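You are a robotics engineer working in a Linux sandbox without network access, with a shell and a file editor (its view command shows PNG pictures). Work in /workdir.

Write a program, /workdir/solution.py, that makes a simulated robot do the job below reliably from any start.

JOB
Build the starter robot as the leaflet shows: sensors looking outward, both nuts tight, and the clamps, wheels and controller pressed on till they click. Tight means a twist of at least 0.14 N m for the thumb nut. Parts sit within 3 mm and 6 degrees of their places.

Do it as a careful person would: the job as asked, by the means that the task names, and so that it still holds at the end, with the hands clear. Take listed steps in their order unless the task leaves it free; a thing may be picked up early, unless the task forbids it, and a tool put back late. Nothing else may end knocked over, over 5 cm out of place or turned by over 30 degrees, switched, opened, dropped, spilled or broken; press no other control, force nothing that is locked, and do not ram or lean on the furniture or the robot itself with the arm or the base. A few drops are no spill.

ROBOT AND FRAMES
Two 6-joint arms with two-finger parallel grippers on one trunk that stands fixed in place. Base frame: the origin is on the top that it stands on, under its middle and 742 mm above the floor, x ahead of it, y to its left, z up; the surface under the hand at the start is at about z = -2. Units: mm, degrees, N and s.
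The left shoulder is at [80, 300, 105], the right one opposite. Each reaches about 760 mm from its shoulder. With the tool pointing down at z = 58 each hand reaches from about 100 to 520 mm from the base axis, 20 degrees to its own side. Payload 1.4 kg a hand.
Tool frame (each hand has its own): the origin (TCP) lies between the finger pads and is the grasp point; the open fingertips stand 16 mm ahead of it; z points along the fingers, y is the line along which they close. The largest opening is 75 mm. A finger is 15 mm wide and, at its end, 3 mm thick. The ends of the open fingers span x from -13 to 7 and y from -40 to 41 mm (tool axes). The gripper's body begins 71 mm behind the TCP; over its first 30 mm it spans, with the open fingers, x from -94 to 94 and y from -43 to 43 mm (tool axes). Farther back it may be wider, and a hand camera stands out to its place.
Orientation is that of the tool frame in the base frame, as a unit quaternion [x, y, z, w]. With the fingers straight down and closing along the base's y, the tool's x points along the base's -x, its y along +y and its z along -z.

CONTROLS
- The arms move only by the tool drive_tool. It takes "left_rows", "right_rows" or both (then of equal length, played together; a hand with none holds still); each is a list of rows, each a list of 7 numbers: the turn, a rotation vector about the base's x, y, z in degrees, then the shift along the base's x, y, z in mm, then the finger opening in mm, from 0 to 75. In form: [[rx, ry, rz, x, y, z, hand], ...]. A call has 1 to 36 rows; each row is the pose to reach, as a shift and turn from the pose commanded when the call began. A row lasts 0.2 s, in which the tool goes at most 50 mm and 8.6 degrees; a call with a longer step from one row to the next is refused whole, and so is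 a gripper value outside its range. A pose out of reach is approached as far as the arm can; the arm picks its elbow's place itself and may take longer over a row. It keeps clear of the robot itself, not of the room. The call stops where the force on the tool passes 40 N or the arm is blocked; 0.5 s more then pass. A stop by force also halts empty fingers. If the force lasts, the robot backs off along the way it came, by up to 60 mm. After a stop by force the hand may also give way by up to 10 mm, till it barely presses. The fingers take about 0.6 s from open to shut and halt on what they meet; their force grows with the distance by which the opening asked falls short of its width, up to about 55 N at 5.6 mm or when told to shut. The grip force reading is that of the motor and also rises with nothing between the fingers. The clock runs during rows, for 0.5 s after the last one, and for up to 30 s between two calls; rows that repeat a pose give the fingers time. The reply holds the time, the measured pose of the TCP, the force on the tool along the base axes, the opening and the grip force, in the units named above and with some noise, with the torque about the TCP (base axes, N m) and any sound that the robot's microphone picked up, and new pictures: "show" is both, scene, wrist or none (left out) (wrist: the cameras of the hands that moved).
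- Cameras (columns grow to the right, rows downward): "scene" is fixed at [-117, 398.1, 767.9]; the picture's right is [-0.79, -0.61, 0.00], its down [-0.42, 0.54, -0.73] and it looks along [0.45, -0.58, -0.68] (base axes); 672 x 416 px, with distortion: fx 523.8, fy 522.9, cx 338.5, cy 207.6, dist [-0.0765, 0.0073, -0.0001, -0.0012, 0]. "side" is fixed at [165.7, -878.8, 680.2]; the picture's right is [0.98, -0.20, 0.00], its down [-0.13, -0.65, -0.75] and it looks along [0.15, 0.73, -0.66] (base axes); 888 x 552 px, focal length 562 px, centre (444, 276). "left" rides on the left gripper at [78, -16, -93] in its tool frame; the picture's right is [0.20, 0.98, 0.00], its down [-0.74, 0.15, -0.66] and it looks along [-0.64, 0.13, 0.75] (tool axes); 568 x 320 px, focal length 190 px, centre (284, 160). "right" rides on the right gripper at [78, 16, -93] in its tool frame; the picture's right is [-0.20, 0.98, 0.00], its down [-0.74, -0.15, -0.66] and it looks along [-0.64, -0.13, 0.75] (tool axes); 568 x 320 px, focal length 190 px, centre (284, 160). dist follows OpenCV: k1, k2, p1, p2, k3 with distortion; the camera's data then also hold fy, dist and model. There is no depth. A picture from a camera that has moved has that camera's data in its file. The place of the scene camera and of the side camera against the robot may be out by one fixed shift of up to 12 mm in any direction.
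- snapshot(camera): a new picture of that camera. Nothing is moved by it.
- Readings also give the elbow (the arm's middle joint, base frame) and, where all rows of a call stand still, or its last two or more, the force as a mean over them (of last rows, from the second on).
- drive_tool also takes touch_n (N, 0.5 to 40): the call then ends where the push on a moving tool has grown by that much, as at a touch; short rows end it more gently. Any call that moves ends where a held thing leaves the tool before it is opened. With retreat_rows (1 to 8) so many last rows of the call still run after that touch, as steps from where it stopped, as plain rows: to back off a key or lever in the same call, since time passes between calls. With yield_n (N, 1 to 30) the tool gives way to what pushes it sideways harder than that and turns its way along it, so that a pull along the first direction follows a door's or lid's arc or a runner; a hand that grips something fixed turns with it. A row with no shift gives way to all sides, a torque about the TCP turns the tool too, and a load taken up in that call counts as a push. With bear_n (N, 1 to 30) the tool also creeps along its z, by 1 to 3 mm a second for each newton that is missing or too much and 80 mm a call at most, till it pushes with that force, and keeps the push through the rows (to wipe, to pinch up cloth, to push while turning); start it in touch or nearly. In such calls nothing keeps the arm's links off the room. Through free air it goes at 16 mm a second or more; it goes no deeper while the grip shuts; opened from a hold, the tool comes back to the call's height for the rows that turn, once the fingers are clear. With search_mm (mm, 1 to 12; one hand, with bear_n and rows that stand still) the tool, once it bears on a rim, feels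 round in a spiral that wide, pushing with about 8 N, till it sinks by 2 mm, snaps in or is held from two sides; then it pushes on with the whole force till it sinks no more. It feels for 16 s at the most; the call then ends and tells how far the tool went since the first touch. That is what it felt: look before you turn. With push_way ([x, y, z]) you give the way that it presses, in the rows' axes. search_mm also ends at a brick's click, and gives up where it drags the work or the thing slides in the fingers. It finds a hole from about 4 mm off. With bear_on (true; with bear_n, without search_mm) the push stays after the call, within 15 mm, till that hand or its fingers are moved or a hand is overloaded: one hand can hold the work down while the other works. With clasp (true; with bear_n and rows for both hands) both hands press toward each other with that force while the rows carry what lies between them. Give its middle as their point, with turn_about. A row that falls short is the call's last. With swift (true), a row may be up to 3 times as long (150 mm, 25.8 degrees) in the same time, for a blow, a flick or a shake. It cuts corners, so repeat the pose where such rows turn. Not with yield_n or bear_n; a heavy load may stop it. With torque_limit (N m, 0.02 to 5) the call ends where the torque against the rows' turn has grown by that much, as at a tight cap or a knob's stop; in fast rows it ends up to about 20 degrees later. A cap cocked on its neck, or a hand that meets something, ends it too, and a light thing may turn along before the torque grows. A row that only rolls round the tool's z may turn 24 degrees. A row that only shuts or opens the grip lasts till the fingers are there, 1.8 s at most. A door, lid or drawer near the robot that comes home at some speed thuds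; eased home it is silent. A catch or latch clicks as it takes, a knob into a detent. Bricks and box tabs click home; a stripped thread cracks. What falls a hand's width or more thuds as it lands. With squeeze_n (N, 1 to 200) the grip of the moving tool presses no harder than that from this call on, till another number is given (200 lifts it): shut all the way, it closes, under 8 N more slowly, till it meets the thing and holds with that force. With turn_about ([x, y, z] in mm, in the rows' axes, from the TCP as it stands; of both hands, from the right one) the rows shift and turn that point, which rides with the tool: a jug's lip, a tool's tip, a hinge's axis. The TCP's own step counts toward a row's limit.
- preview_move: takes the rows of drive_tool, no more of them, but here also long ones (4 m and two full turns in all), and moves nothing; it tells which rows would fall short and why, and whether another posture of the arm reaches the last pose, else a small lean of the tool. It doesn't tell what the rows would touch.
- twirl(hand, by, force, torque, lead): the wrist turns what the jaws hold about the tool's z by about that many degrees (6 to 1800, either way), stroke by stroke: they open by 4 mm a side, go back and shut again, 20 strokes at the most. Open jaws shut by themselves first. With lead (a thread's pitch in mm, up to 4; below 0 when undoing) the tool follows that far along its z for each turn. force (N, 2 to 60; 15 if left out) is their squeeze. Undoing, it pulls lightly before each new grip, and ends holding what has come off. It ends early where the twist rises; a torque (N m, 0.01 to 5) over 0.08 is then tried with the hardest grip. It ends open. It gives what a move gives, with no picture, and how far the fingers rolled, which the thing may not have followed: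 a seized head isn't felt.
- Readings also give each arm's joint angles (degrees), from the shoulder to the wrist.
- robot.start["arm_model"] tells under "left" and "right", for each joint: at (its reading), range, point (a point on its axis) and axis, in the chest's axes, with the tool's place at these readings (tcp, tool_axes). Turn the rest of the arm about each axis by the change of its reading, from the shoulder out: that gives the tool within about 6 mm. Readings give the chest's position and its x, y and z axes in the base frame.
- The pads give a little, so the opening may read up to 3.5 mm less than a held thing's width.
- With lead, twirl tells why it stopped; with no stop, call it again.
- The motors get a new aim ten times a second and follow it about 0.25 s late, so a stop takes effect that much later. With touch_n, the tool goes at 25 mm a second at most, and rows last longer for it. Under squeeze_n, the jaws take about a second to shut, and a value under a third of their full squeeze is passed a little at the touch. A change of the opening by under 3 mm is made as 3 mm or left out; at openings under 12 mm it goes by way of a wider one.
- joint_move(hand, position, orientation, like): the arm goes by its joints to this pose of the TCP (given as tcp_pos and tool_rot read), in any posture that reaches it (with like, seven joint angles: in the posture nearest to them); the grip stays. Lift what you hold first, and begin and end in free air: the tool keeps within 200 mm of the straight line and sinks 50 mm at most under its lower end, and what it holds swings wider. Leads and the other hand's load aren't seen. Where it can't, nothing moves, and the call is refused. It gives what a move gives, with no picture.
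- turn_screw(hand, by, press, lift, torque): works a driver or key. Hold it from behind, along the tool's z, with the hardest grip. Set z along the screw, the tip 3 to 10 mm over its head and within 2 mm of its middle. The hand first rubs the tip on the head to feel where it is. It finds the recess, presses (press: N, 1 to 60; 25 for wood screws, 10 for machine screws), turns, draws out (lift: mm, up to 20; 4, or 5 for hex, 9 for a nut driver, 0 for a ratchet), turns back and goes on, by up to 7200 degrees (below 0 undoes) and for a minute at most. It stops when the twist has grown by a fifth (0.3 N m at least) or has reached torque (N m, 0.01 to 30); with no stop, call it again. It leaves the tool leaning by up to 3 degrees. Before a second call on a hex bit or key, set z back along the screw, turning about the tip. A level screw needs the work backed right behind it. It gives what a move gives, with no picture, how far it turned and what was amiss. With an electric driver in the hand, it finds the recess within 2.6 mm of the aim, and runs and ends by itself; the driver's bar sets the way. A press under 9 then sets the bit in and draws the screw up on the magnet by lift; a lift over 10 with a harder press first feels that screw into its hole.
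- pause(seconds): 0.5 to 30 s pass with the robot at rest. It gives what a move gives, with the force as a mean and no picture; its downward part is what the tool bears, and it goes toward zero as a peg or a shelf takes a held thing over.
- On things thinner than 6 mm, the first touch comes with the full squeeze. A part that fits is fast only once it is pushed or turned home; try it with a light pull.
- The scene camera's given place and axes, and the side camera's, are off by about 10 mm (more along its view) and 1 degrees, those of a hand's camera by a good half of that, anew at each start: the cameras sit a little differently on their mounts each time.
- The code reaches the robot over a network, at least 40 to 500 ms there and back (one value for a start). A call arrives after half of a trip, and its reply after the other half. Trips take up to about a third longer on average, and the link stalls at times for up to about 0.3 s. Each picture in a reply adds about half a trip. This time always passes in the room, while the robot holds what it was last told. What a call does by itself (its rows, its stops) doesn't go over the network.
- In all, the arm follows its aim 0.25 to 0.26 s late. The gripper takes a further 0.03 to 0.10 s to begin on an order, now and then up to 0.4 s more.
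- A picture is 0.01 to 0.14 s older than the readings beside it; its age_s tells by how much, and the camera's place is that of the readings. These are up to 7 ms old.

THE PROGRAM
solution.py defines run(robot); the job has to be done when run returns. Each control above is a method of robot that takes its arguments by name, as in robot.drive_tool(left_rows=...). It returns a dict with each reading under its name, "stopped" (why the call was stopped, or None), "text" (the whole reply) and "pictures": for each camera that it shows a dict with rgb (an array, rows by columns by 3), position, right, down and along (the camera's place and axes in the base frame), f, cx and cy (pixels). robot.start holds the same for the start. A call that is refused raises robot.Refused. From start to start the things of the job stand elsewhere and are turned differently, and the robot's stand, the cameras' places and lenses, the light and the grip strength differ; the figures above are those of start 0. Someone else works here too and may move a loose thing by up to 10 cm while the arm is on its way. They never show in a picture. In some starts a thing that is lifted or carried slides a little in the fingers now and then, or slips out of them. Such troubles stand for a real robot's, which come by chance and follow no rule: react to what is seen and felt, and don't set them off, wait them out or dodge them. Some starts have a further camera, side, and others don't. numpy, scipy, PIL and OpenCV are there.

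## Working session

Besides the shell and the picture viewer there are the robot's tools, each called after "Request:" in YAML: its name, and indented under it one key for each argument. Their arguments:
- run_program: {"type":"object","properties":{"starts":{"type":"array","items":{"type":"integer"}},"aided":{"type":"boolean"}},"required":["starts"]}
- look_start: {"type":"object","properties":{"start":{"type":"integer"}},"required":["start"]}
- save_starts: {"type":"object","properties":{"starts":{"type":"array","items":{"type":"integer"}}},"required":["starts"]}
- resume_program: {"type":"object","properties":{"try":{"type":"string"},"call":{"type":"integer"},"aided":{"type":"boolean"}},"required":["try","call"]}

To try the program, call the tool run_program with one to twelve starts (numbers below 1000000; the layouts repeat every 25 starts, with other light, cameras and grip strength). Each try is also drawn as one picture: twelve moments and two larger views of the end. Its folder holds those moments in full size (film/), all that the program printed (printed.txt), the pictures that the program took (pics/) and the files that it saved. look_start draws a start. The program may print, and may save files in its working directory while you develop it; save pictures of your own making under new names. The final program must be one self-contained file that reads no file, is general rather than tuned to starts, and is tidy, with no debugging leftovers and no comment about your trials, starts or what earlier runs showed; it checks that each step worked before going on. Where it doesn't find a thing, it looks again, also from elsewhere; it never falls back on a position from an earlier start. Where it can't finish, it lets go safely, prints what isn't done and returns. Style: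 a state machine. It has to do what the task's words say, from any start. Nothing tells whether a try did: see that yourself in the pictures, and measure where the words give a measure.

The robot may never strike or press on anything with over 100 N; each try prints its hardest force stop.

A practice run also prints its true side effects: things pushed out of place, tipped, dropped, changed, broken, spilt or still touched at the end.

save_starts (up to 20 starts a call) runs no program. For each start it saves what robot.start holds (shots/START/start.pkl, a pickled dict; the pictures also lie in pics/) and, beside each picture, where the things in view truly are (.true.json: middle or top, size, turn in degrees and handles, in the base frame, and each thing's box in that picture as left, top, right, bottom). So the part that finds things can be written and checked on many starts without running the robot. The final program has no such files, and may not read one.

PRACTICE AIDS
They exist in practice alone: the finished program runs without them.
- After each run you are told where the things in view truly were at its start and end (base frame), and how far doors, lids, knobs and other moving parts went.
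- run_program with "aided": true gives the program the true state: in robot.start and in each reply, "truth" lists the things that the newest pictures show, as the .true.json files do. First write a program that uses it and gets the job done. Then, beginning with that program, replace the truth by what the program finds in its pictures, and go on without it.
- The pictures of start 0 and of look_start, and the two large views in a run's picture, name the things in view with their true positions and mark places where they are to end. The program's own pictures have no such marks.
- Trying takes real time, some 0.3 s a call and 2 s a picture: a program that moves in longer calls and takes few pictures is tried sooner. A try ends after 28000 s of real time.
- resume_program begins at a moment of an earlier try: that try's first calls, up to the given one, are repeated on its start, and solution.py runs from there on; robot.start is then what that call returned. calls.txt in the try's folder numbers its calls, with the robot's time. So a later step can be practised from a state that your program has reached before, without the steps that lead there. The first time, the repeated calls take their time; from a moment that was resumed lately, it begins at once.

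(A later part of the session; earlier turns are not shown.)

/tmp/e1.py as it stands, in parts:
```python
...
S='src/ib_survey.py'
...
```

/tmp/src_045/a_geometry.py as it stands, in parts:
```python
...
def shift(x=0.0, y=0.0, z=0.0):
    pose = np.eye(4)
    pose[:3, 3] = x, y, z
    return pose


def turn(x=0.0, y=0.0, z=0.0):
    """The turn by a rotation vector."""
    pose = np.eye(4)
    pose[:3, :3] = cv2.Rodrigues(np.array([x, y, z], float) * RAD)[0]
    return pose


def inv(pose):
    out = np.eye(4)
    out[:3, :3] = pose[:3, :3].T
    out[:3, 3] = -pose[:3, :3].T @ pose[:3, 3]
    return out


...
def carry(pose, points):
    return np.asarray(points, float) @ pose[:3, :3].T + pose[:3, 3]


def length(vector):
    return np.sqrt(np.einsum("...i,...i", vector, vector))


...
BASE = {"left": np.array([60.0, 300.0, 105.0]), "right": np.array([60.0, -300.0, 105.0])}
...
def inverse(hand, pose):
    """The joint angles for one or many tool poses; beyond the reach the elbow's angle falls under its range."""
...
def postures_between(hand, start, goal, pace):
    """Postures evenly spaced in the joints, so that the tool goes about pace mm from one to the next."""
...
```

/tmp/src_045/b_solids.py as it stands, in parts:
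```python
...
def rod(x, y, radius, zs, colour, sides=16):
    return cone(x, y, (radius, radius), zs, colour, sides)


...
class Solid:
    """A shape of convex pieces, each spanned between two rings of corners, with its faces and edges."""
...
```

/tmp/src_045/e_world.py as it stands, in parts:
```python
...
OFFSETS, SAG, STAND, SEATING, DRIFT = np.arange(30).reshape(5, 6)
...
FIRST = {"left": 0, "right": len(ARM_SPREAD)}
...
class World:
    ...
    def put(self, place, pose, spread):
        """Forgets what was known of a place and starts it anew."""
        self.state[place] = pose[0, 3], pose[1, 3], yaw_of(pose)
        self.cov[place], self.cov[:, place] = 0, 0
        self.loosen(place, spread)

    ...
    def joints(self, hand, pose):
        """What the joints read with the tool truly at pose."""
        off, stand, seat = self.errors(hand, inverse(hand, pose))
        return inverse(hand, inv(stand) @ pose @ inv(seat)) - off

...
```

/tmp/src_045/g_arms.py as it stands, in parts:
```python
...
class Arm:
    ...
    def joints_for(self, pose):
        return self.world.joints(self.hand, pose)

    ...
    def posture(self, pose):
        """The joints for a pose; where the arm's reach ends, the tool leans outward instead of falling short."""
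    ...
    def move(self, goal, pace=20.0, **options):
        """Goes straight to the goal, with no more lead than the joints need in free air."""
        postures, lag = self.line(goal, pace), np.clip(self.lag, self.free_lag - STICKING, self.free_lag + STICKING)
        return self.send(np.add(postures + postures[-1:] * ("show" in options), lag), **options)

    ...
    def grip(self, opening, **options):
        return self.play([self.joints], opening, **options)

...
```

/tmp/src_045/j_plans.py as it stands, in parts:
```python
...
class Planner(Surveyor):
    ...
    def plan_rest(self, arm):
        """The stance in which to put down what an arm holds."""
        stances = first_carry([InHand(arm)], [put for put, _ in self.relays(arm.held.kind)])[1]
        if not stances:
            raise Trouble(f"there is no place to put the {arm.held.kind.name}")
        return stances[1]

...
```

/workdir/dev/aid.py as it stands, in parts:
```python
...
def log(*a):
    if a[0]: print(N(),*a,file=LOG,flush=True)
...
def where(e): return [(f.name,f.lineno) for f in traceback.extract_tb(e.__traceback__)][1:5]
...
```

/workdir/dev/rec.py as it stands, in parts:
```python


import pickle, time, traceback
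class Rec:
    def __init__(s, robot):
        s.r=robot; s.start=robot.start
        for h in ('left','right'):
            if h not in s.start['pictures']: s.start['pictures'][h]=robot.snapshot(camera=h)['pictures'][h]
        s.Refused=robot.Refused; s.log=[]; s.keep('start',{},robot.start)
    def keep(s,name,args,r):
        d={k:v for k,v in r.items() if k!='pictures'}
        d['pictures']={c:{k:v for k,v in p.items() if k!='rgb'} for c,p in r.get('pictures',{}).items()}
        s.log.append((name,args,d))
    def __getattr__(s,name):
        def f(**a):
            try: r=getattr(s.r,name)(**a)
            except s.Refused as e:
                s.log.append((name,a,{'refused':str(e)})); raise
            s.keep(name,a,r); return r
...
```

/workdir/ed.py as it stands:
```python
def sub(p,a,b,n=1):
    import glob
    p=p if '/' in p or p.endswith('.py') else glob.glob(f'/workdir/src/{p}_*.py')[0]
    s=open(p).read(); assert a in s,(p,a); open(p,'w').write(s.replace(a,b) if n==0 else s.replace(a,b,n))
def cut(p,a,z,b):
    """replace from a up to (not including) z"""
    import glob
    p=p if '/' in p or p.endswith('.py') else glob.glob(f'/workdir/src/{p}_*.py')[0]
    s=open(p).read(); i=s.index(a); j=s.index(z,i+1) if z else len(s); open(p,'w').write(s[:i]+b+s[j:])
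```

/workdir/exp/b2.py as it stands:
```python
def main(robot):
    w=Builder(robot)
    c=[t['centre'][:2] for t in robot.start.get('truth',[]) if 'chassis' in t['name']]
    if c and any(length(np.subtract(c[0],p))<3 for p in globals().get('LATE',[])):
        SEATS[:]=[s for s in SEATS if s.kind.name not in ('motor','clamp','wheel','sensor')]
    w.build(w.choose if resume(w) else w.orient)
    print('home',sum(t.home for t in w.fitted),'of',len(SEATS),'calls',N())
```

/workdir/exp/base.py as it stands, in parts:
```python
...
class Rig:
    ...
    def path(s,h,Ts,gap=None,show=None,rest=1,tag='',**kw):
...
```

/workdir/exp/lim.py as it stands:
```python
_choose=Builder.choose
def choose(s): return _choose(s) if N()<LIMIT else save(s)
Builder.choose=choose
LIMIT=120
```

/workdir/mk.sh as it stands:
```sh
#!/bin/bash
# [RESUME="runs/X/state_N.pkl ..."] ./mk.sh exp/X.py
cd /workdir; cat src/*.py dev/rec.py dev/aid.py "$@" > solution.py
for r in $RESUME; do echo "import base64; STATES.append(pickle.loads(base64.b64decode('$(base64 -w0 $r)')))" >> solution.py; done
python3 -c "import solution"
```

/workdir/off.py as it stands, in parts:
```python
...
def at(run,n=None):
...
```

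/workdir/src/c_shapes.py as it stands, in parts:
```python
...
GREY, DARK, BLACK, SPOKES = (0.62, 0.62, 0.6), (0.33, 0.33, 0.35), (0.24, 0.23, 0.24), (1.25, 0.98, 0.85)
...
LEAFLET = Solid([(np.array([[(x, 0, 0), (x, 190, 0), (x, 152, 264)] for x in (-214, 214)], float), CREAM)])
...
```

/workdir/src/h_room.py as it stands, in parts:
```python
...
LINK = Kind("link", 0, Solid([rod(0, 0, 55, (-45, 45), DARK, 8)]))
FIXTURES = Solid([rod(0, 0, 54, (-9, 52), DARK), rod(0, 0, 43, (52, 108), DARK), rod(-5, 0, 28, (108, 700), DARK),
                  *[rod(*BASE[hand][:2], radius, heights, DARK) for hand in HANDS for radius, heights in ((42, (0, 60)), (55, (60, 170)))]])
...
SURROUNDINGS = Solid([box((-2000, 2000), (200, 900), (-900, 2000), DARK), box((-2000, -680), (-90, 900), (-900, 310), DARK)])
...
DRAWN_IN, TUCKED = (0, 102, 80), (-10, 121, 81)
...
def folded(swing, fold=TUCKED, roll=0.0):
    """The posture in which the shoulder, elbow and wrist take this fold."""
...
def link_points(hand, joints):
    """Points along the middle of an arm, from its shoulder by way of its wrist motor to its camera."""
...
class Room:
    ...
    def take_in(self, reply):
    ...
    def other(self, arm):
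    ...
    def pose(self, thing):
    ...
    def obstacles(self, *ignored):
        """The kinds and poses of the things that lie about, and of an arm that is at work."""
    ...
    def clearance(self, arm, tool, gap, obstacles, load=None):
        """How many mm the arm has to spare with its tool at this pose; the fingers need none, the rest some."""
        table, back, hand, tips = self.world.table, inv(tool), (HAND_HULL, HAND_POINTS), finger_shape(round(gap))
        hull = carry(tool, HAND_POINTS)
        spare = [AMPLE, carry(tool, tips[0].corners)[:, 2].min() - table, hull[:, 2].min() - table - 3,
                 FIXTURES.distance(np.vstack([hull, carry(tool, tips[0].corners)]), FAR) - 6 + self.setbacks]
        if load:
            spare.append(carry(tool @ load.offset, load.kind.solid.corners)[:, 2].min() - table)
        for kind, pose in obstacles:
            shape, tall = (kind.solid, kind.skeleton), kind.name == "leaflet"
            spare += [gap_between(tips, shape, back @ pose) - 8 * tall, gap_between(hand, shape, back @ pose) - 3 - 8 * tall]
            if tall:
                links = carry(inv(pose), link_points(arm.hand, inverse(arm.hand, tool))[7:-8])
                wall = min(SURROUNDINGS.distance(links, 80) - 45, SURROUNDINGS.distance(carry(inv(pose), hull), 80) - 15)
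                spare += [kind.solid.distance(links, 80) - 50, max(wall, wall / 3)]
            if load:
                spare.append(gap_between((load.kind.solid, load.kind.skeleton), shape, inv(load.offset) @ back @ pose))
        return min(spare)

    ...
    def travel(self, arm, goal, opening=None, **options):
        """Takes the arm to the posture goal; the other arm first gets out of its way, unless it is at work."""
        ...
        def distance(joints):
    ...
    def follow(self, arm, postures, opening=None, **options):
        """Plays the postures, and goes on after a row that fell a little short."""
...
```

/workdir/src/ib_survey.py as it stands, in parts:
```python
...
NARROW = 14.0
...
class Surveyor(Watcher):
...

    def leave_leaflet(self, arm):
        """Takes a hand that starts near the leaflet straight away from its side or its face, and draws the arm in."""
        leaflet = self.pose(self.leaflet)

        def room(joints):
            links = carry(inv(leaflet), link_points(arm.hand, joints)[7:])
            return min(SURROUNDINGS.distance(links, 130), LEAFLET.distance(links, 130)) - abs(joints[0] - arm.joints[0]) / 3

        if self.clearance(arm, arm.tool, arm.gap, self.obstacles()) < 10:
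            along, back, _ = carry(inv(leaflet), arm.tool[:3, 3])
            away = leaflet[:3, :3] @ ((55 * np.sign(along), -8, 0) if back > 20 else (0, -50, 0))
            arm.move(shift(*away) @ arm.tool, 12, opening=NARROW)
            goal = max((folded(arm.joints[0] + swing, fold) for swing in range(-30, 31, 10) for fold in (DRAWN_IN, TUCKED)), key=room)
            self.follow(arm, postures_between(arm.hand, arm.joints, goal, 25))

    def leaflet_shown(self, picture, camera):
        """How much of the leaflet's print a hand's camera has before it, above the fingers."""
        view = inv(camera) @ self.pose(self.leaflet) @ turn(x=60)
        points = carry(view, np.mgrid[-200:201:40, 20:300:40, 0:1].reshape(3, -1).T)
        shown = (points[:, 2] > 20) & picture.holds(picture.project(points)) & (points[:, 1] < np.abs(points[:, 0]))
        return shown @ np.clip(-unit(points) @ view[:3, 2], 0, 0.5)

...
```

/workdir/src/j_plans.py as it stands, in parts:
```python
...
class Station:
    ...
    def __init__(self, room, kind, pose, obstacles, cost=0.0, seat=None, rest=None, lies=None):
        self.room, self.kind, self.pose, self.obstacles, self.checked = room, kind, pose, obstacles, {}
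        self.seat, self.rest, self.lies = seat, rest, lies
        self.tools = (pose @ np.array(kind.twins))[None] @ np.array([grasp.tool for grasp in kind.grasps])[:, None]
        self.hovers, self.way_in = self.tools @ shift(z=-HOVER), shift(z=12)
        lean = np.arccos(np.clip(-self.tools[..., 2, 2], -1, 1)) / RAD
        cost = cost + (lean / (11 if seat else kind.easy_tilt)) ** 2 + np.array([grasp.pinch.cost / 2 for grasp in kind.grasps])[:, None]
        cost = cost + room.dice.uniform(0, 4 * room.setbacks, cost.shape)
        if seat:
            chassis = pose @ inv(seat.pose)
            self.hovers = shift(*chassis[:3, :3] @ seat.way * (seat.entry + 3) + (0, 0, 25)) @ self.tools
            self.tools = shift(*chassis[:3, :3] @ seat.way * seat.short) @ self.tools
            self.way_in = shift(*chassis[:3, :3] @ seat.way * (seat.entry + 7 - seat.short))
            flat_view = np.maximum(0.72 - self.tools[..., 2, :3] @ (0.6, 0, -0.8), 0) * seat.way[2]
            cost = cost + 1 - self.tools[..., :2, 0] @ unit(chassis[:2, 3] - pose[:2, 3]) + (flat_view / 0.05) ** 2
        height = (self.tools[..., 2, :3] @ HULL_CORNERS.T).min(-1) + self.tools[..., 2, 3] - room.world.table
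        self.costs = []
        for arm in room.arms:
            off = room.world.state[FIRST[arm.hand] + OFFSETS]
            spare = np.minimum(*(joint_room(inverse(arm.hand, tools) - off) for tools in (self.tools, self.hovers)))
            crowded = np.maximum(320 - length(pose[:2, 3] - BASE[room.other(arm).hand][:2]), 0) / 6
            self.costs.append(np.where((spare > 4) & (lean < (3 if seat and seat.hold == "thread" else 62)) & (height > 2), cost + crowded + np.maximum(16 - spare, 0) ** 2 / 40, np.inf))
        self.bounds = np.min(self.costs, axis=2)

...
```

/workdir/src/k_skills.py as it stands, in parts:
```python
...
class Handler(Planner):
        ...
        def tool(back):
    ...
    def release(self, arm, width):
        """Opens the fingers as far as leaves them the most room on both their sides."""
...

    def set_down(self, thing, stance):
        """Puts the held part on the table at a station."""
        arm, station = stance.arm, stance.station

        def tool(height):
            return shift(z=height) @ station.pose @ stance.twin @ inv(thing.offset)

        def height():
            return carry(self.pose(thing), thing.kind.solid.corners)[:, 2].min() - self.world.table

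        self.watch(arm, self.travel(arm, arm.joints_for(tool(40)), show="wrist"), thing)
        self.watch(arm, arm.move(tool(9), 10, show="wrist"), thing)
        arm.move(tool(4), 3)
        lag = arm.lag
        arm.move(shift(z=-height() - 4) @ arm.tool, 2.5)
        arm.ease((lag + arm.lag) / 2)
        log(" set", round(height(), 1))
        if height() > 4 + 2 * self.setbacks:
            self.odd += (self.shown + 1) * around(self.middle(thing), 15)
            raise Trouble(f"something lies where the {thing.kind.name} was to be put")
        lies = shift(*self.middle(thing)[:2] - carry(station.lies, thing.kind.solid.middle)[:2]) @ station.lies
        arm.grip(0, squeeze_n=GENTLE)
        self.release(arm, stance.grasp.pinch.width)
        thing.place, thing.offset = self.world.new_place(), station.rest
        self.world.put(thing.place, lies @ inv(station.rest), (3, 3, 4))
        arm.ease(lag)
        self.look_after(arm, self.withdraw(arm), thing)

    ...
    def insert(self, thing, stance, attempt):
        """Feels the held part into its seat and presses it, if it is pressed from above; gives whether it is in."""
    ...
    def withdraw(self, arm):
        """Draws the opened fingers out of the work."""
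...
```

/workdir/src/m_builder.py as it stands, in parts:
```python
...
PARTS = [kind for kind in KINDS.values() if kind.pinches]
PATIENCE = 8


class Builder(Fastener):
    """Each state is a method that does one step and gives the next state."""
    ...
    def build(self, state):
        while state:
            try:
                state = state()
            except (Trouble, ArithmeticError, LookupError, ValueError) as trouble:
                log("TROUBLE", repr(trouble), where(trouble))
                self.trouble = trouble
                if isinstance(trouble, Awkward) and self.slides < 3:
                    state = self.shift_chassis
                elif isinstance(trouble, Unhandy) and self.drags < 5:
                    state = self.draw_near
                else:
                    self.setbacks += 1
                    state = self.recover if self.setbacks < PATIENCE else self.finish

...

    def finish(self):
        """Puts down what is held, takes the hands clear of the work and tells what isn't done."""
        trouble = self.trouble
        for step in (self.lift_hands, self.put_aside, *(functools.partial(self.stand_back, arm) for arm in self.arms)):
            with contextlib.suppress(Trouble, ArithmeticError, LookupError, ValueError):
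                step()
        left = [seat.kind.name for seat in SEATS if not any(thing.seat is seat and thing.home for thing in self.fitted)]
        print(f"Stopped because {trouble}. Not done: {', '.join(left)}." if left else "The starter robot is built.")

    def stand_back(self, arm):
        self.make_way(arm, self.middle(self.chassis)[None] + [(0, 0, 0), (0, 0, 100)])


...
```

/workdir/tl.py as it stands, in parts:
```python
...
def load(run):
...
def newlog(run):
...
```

```bash
cd /workdir; cat > /tmp/e7.py <<'EOF'
import sys; sys.path.insert(0,'/workdir')
from ed import *
cut('j','        self.costs = []\n        for arm in room.arms:','        self.bounds = np.min(self.costs, axis=2)','''        possible, self.costs = (lean < (3 if seat and seat.hold == "thread" else 62)) & (height > 2), []
        for arm in room.arms:
            postures = [inverse(arm.hand, tools) - room.world.state[FIRST[arm.hand] + OFFSETS] for tools in (self.tools, self.hovers)]
            spare = np.minimum(*map(joint_room, postures))
            cramped = np.maximum(16 - spare, 0) ** 2 / 40 + np.maximum(postures[0][..., 2] - 134, 0) ** 2 / 5
            crowded = np.maximum(320 - length(pose[:2, 3] - BASE[room.other(arm).hand][:2]), 0) / 6
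            self.costs.append(np.where(possible & (spare > 4), cost + cramped + crowded, np.inf))
''')
cut('h','                links = carry(inv(pose), link_points(','            if load:\n                spare.append(gap_between','''                links = link_points(arm.hand, inverse(arm.hand, tool))[7:-8]
                wall = min(SURROUNDINGS.distance(carry(inv(pose), links), 80) - 45, SURROUNDINGS.distance(carry(inv(pose), hull), 80) - 15,
                           length(links[:, :2] - MAST).min() - 75)
                spare += [kind.solid.distance(carry(inv(pose), links), 80) - 50, max(wall, wall / 3)]
''')
sub('h','FIXTURES = Solid([','MAST = (-5, 0)\nFIXTURES = Solid([')
sub('h','rod(-5, 0, 28, (108, 700), DARK)','rod(*MAST, 28, (108, 700), DARK)')
cut('m','    def finish(self):','        left = [seat','''    def finish(self):
        """Puts down what is held, takes the hands clear of the work and tells what isn't done."""
        trouble = self.trouble
        for step in (self.lift_hands, self.put_aside, *(functools.partial(step, arm) for step in (self.let_go, self.stand_back) for arm in self.arms)):
            with contextlib.suppress(*MISHAPS):
                step()
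''')
sub('m','except (Trouble, ArithmeticError, LookupError, ValueError) as trouble','except MISHAPS as trouble')
sub('m','PATIENCE = 8\n','PATIENCE = 8\nMISHAPS = (Trouble, ArithmeticError, LookupError, ValueError)\n')
sub('m','    def stand_back(self, arm):','''    def let_go(self, arm):
        """Lowers what an arm still holds till it touches something, and leaves it there."""
        if arm.held:
            arm.move(shift(z=-self.height(arm.held)) @ arm.tool, 4, touch_n=5)
            self.release(arm, arm.gap + 1)
            self.withdraw(arm)

    def stand_back(self, arm):''')
sub('k','''        def height():
            return carry(self.pose(thing), thing.kind.solid.corners)[:, 2].min() - self.world.table

''','')
sub('k','height()','self.height(thing)',0)
sub('k','    def set_down(self, thing, stance):','''    def height(self, thing):
        """How far over the table a thing's lowest point is."""
        return carry(self.pose(thing), thing.kind.solid.corners)[:, 2].min() - self.world.table

    def set_down(self, thing, stance):''')
EOF
python3 /tmp/e7.py; ./mk.sh exp/b2.py; cat > t_ll.py <<'EOF'
# leave_leaflet goal check against the refined leaflet
from off import *
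for run in sys.argv[1:]:
    d,L=newlog(run); w,_=at(run,min(int(re.findall(r'_(\d+).pkl',f)[0]) for f in glob.glob(d+'/state_*.pkl'))); 
    w.take_in(L[0][2]); lf=w.pose(w.leaflet)
    if run=='045_start17': lf=shift(431.7,-30.8,w.world.table)@turn(z=-139)
    for arm in w.arms:
        w.leeway=45
        if w.clearance(arm,arm.tool,75,w.obstacles())>=10: continue
        along,back,_=carry(inv(lf),arm.tool[:3,3]); away=lf[:3,:3]@((55*np.sign(along),-8,0) if back>20 else (0,-50,0))
        q=arm.posture(shift(*away)@arm.tool)
        def dist(j):
            links=carry(inv(lf),link_points(arm.hand,j)[7:]); return min(SURROUNDINGS.distance(links,130),LEAFLET.distance(links,130))
        g=max((folded(q[0]+s,f) for s in range(-30,31,10) for f in (DRAWN_IN,TUCKED)),key=lambda j:dist(j)-abs(j[0]-q[0])/3)
        w.leeway=0
        print(run,arm.hand,round(along),round(back),round(g[0]-q[0]),g[1],[round(dist(j)) for j in [q]+list(postures_between(arm.hand,q,g,25))][::2],[round(w.clearance(arm,w.world.tool(arm.hand,j),14,w.obstacles())) for j in [q]+list(postures_between(arm.hand,q,g,25))][::2])
EOF
python3 t_ll.py $(ls runs | grep -E "^04[035]_")
```

```text
040_start1 left -316 196 -20 -10.0 [-67, -21, 24, 66, 104] [-36, -21, -6, 22, 22]
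040_start10 left -315 83 -30 -10.0 [56, 67, 83, 101] [12, 16, 22, 22]
040_start12 left -172 -22 0 0.0 [108, 130] [22, 22]
040_start15 left -277 53 -30 -10.0 [68, 84, 84, 101, 119] [22, 22, 22, 22, 22]
040_start2 left -217 175 -30 -10.0 [-31, 13, 21, 42, 68] [-27, -43, -27, 2, 22]
040_start20 right 322 60 30 -10.0 [73, 67, 89, 102] [20, 15, 22, 22]
040_start5 right 123 -58 0 0.0 [130, 130] [22, 22]
040_start6 left -226 -28 0 0.0 [99, 130, 130] [22, 22, 22]
043_start13 right 328 49 30 -10.0 [95, 87, 101, 123, 130] [22, 22, 22, 22, 22]
043_start14 left -258 70 -30 0.0 [57, 51, 72, 88, 108] [3, 8, 5, 15, 22]
043_start2 left -219 157 -30 -10.0 [-21, 6, 23, 41, 69] [-30, -42, -19, 6, 22]
043_start20 right 331 52 0 -10.0 [78, 94, 111] [22, 22, 22]
043_start37 left -246 150 -30 -10.0 [-3, 17, 36, 67, 94] [-23, -38, 0, 22, 22]
043_start4 right 326 89 0 -10.0 [53, 77, 102, 127] [3, 22, 22, 21]
043_start6 left -224 -38 0 0.0 [110, 130, 130] [22, 22, 22]
045_start1 left -321 196 -20 -10.0 [-68, -21, 24, 66, 104] [-36, -21, -6, 22, 22]
045_start10 left -311 81 -30 -10.0 [56, 61, 83, 97] [15, 16, 22, 22]
045_start12 left -172 -21 0 0.0 [108, 130] [22, 22]
045_start15 left -290 40 -30 -10.0 [73, 90, 89, 107, 124] [22, 22, 22, 22, 22]
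045_start17 right 269 120 30 -10.0 [79, 82, 70, 67, 63, 61] [17, 22, 22, 22, 22, 22]
045_start21 right 333 69 0 -10.0 [66, 83, 101] [21, 22, 22]
045_start3 right 314 54 30 -10.0 [76, 72, 96, 103, 112] [22, 22, 22, 22, 22]
```

```bash
cd /workdir; cat > /tmp/e8.py <<'EOF'
import sys; sys.path.insert(0,'/workdir')
from ed import *
cut('src/ib_survey.py','    def leave_leaflet(self','    def leaflet_shown(self','''    def crowding(self, arm, postures):
        """How near to the leaflet, and to the walls behind it, an arm comes on its way through these postures."""
        links = [carry(inv(self.pose(self.leaflet)), link_points(arm.hand, joints)[7:]) for joints in postures]
        nearness = 130 - np.array([(LEAFLET.distance(points, 130), SURROUNDINGS.distance(points, 130)) for points in links])
        return (nearness ** 2).mean(0) @ (1, 0.2) + nearness[-1] @ nearness[-1] / 4 + 8 * abs(postures[-1][0] - arm.joints[0])

    def leave_leaflet(self, arm):
        """Takes a hand that starts near the leaflet straight away from its side or its face, and draws the arm in."""
        if self.clearance(arm, arm.tool, arm.gap, self.obstacles()) < 10:
            leaflet = self.pose(self.leaflet)
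            along, back, _ = carry(inv(leaflet), arm.tool[:3, 3])
            away = leaflet[:3, :3] @ ((55 * np.sign(along), -8, 0) if back > 20 else (0, -50, 0))
            arm.move(shift(*away) @ arm.tool, 12, opening=NARROW)
            ways = [postures_between(arm.hand, arm.joints, folded(arm.joints[0] + swing, fold), 25)
                    for swing in range(-30, 31, 10) for fold in (DRAWN_IN, TUCKED)]
            self.follow(arm, min(ways, key=lambda postures: self.crowding(arm, postures)))

''')
EOF
python3 /tmp/e8.py; cat > t_ll.py <<'EOF'
from off import *
for run in sys.argv[1:]:
    d,L=newlog(run); w,_=at(run,min(int(re.findall(r'_(\d+).pkl',f)[0]) for f in glob.glob(d+'/state_*.pkl'))); 
    w.take_in(L[0][2]); lf=w.pose(w.leaflet)
    for arm in w.arms:
        w.leeway=45
        if w.clearance(arm,arm.tool,75,w.obstacles())>=10: continue
        along,back,_=carry(inv(lf),arm.tool[:3,3]); away=lf[:3,:3]@((55*np.sign(along),-8,0) if back>20 else (0,-50,0))
        q=arm.joints=arm.posture(shift(*away)@arm.tool)
        way=min((postures_between(arm.hand,q,folded(q[0]+s,f),25) for s in range(-30,31,10) for f in (DRAWN_IN,TUCKED)),key=lambda p:w.crowding(arm,p)); g=way[-1]
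        if run=='045_start17': lf=shift(431.7,-30.8,w.world.table)@turn(z=-139)
        D=lambda S,way:[round(S.distance(carry(inv(lf),link_points(arm.hand,j)[7:]),130)) for j in way][::-2][::-1]
        print(run,arm.hand[0],round(along),round(back),round(arm.tool[2,3]),'|',round(g[0]-q[0]),g[1],D(LEAFLET,way),D(SURROUNDINGS,way))
EOF
python3 t_ll.py 040_start{1,2,10,20} 043_start{14,37,4} 045_start{17,3}
```

```text
040_start1 l -316 196 116 | -20 -10.0 [82, 87, 97, 113] [-21, 24, 66, 104]
040_start2 l -217 175 119 | -30 -10.0 [15, 5, 33, 55, 78] [-5, 45, 91, 130, 130]
040_start10 l -315 83 139 | 0 -10.0 [97, 115] [65, 84]
040_start20 r 322 60 128 | 0 -10.0 [96, 108] [86, 101]
043_start14 l -258 70 142 | -30 -10.0 [65, 64, 84, 100, 115] [110, 130, 130, 130, 130]
043_start37 l -246 150 121 | -30 -10.0 [14, 31, 51, 81, 106] [22, 73, 120, 130, 130]
043_start4 r 326 89 125 | 10 -10.0 [119, 130, 130, 130] [72, 109, 130, 130]
045_start17 r 283 103 181 | 0 -10.0 [102, 95, 89, 84, 82] [66, 56, 49, 43, 40]
045_start3 r 314 54 126 | 30 -10.0 [69, 84, 100, 105, 121] [104, 130, 130, 130, 130]
```

```bash
cd /workdir; python3 - <<'EOF'
import sys; sys.path.insert(0,'/workdir')
from ed import *
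sub('src/ib_survey.py','(nearness ** 2).mean(0) @ (1, 0.2) + nearness[-1] @ nearness[-1] / 4 + 8 *','nearness[:, 0].max() ** 2 + nearness[-1] @ nearness[-1] + 8 *')
sub('/workdir/t_ll.py','D(SURROUNDINGS,way))','D(SURROUNDINGS,way),"was",min(D(LEAFLET,postures_between(arm.hand,q,folded(q[0]),25))))')
EOF
python3 t_ll.py 040_start{1,2,10,20} 043_start{2,14,37,4} 045_start{17,3}
```

```text
040_start1 l -316 196 116 | -20 -10.0 [82, 87, 97, 113] [-21, 24, 66, 104] was 102
040_start2 l -217 175 119 | -30 -10.0 [15, 5, 33, 55, 78] [-5, 45, 91, 130, 130] was 27
040_start10 l -315 83 139 | 0 -10.0 [97, 115] [65, 84] was 97
040_start20 r 322 60 128 | 0 -10.0 [96, 108] [86, 101] was 96
043_start2 l -219 157 114 | 0 -10.0 [29, 32, 48, 75] [-9, 15, 40, 64] was 29
043_start14 l -258 70 142 | -30 -10.0 [65, 64, 84, 100, 115] [110, 130, 130, 130, 130] was 55
043_start37 l -246 150 121 | 0 -10.0 [28, 36, 63, 90] [9, 34, 60, 86] was 28
043_start4 r 326 89 125 | 0 -10.0 [125, 130, 130, 130] [65, 89, 114, 130] was 125
045_start17 r 283 103 181 | 30 -10.0 [94, 76, 68, 65, 62, 62] [79, 85, 95, 109, 127, 130] was 82
045_start3 r 314 54 126 | 0 -10.0 [85, 104] [95, 111] was 85
```

```bash
cd /workdir; python3 - <<'EOF'
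import sys; sys.path.insert(0,'/workdir')
from ed import *
sub('src/ib_survey.py','nearness[:, 0].max() ** 2 +','nearness[:, 0].max() ** 3 / 60 +')
EOF
python3 t_ll.py 040_start{1,2} 043_start{14,37} 045_start17; cat late.py; python3 - <<'EOF'
import json,glob
for s in (25,26,28,30,31,33,44):
    f=glob.glob(f'/workdir/shots/{s}/**/*.true.json',recursive=True)
    print(s,len(f))
EOF
```

```text
040_start1 l -316 196 116 | -20 -10.0 [82, 87, 97, 113] [-21, 24, 66, 104] was 102
040_start2 l -217 175 119 | 0 -10.0 [27, 36, 45, 73] [-20, 2, 24, 47] was 27
043_start14 l -258 70 142 | -30 -10.0 [65, 64, 84, 100, 115] [110, 130, 130, 130, 130] was 55
043_start37 l -246 150 121 | 10 -10.0 [34, 54, 90, 124] [3, 17, 36, 57] was 28
045_start17 r 283 103 181 | 30 -10.0 [94, 76, 68, 65, 62, 62] [79, 85, 95, 109, 127, 130] was 82
import sys,json
print('LATE=',[[t['centre'][:2] for t in json.load(open(f'shots/{s}/pics/000_scene.true.json'))['things']+json.load(open(f'shots/{s}/pics/000_side.true.json'))['things'] if 'chassis' in t['name']][0] for s in sys.argv[1:]])
25 4
26 4
28 4
30 4
31 4
33 4
44 4
```

```bash
cd /workdir; python3 - <<'EOF'
import json,glob,os,numpy as np
for s in sorted(map(int,os.listdir('shots')),key=lambda s:(s%25,s)):
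    T={}
    for f in glob.glob(f'shots/{s}/pics/*.true.json'):
        for t in json.load(open(f))['things']:
            c=t.get('centre') or t.get('top')
            if c: T[t['name'],tuple(c[:2])]=min(np.hypot(c[0]-80,c[1]-y) for y in (300,-300))
    far=[(k[0].split()[-1],k[1],round(r)) for k,r in T.items() if r>655 and any(w in k[0] for w in('clamp','nut','sensor','wheel','spacer','battery','deck','motor','chassis','controller'))]
    if far: print(s%25,s,far)
print(sorted(map(int,os.listdir('shots')))[50:])
EOF
```

```text
4 4 [('spacer', (740.0, 333.0), 661)]
4 29 [('spacer', (740.0, 333.0), 661)]
4 500004 [('spacer', (740.0, 333.0), 661)]
7 7 [('spacer', (689.0, 52.0), 658), ('sensor', (803.0, -172.0), 734), ('sensor', (932.0, -182.0), 860), ('sensor', (919.0, -97.0), 863), ('nut', (858.0, 65.0), 813), ('clamp', (845.0, -131.0), 783)]
7 82 [('spacer', (689.0, 52.0), 658), ('sensor', (803.0, -172.0), 734), ('sensor', (932.0, -182.0), 860), ('sensor', (919.0, -97.0), 863), ('nut', (858.0, 65.0), 813), ('clamp', (845.0, -131.0), 783)]
7 1007 [('spacer', (689.0, 52.0), 658), ('sensor', (803.0, -172.0), 734), ('sensor', (932.0, -182.0), 860), ('sensor', (919.0, -97.0), 863), ('nut', (858.0, 65.0), 813), ('clamp', (845.0, -131.0), 783)]
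9 9 [('spacer', (806.0, -210.0), 732), ('wheel', (750.0, 111.0), 696), ('clamp', (689.0, -11.0), 674)]
12 37 [('nut', (760.0, -283.0), 680)]
14 14 [('sensor', (725.0, -73.0), 684)]
24 24 [('battery', (718.0, -43.0), 688), ('clamp', (752.0, -304.0), 672)]
24 49 [('battery', (718.0, -43.0), 688), ('clamp', (752.0, -304.0), 672)]
24 500024 [('battery', (718.0, -43.0), 688), ('clamp', (752.0, -304.0), 672)]
[57, 82, 1007, 1009, 500004, 500014, 500024]
```

```bash
cd /workdir; cat > exp/drop.py <<'EOF'
_deliver=Builder.deliver
def deliver(s):
    k=s.part.kind.name; key=int(s.robot.start['left_tcp_pos'][0]*10)
    if k in DROP and s.putting.station.seat and sum(t.kind is s.part.kind for t in s.fitted)==s.part.kind.count-1:
        if key%DROP.pop(k)==0:
            arm=s.putting.arm; put=s.plan_rest(arm)
            s.travel(arm,arm.joints_for(shift(z=60)@put.station.pose@put.twin@inv(s.part.offset)@turn(y=-15-key%20)))
            log('DROPPING',k); arm.held=None; arm.grip(60); arm.held=s.part; arm.grip(0)
    return _deliver(s)
Builder.deliver=deliver
DROP={'controller':1,'nut':2}
LIMIT=1700
EOF
./mk.sh exp/b2.py exp/lim.py exp/drop.py; rm -rf /tmp/src_046; cp -r src /tmp/src_046
```

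```text
(no output)
```

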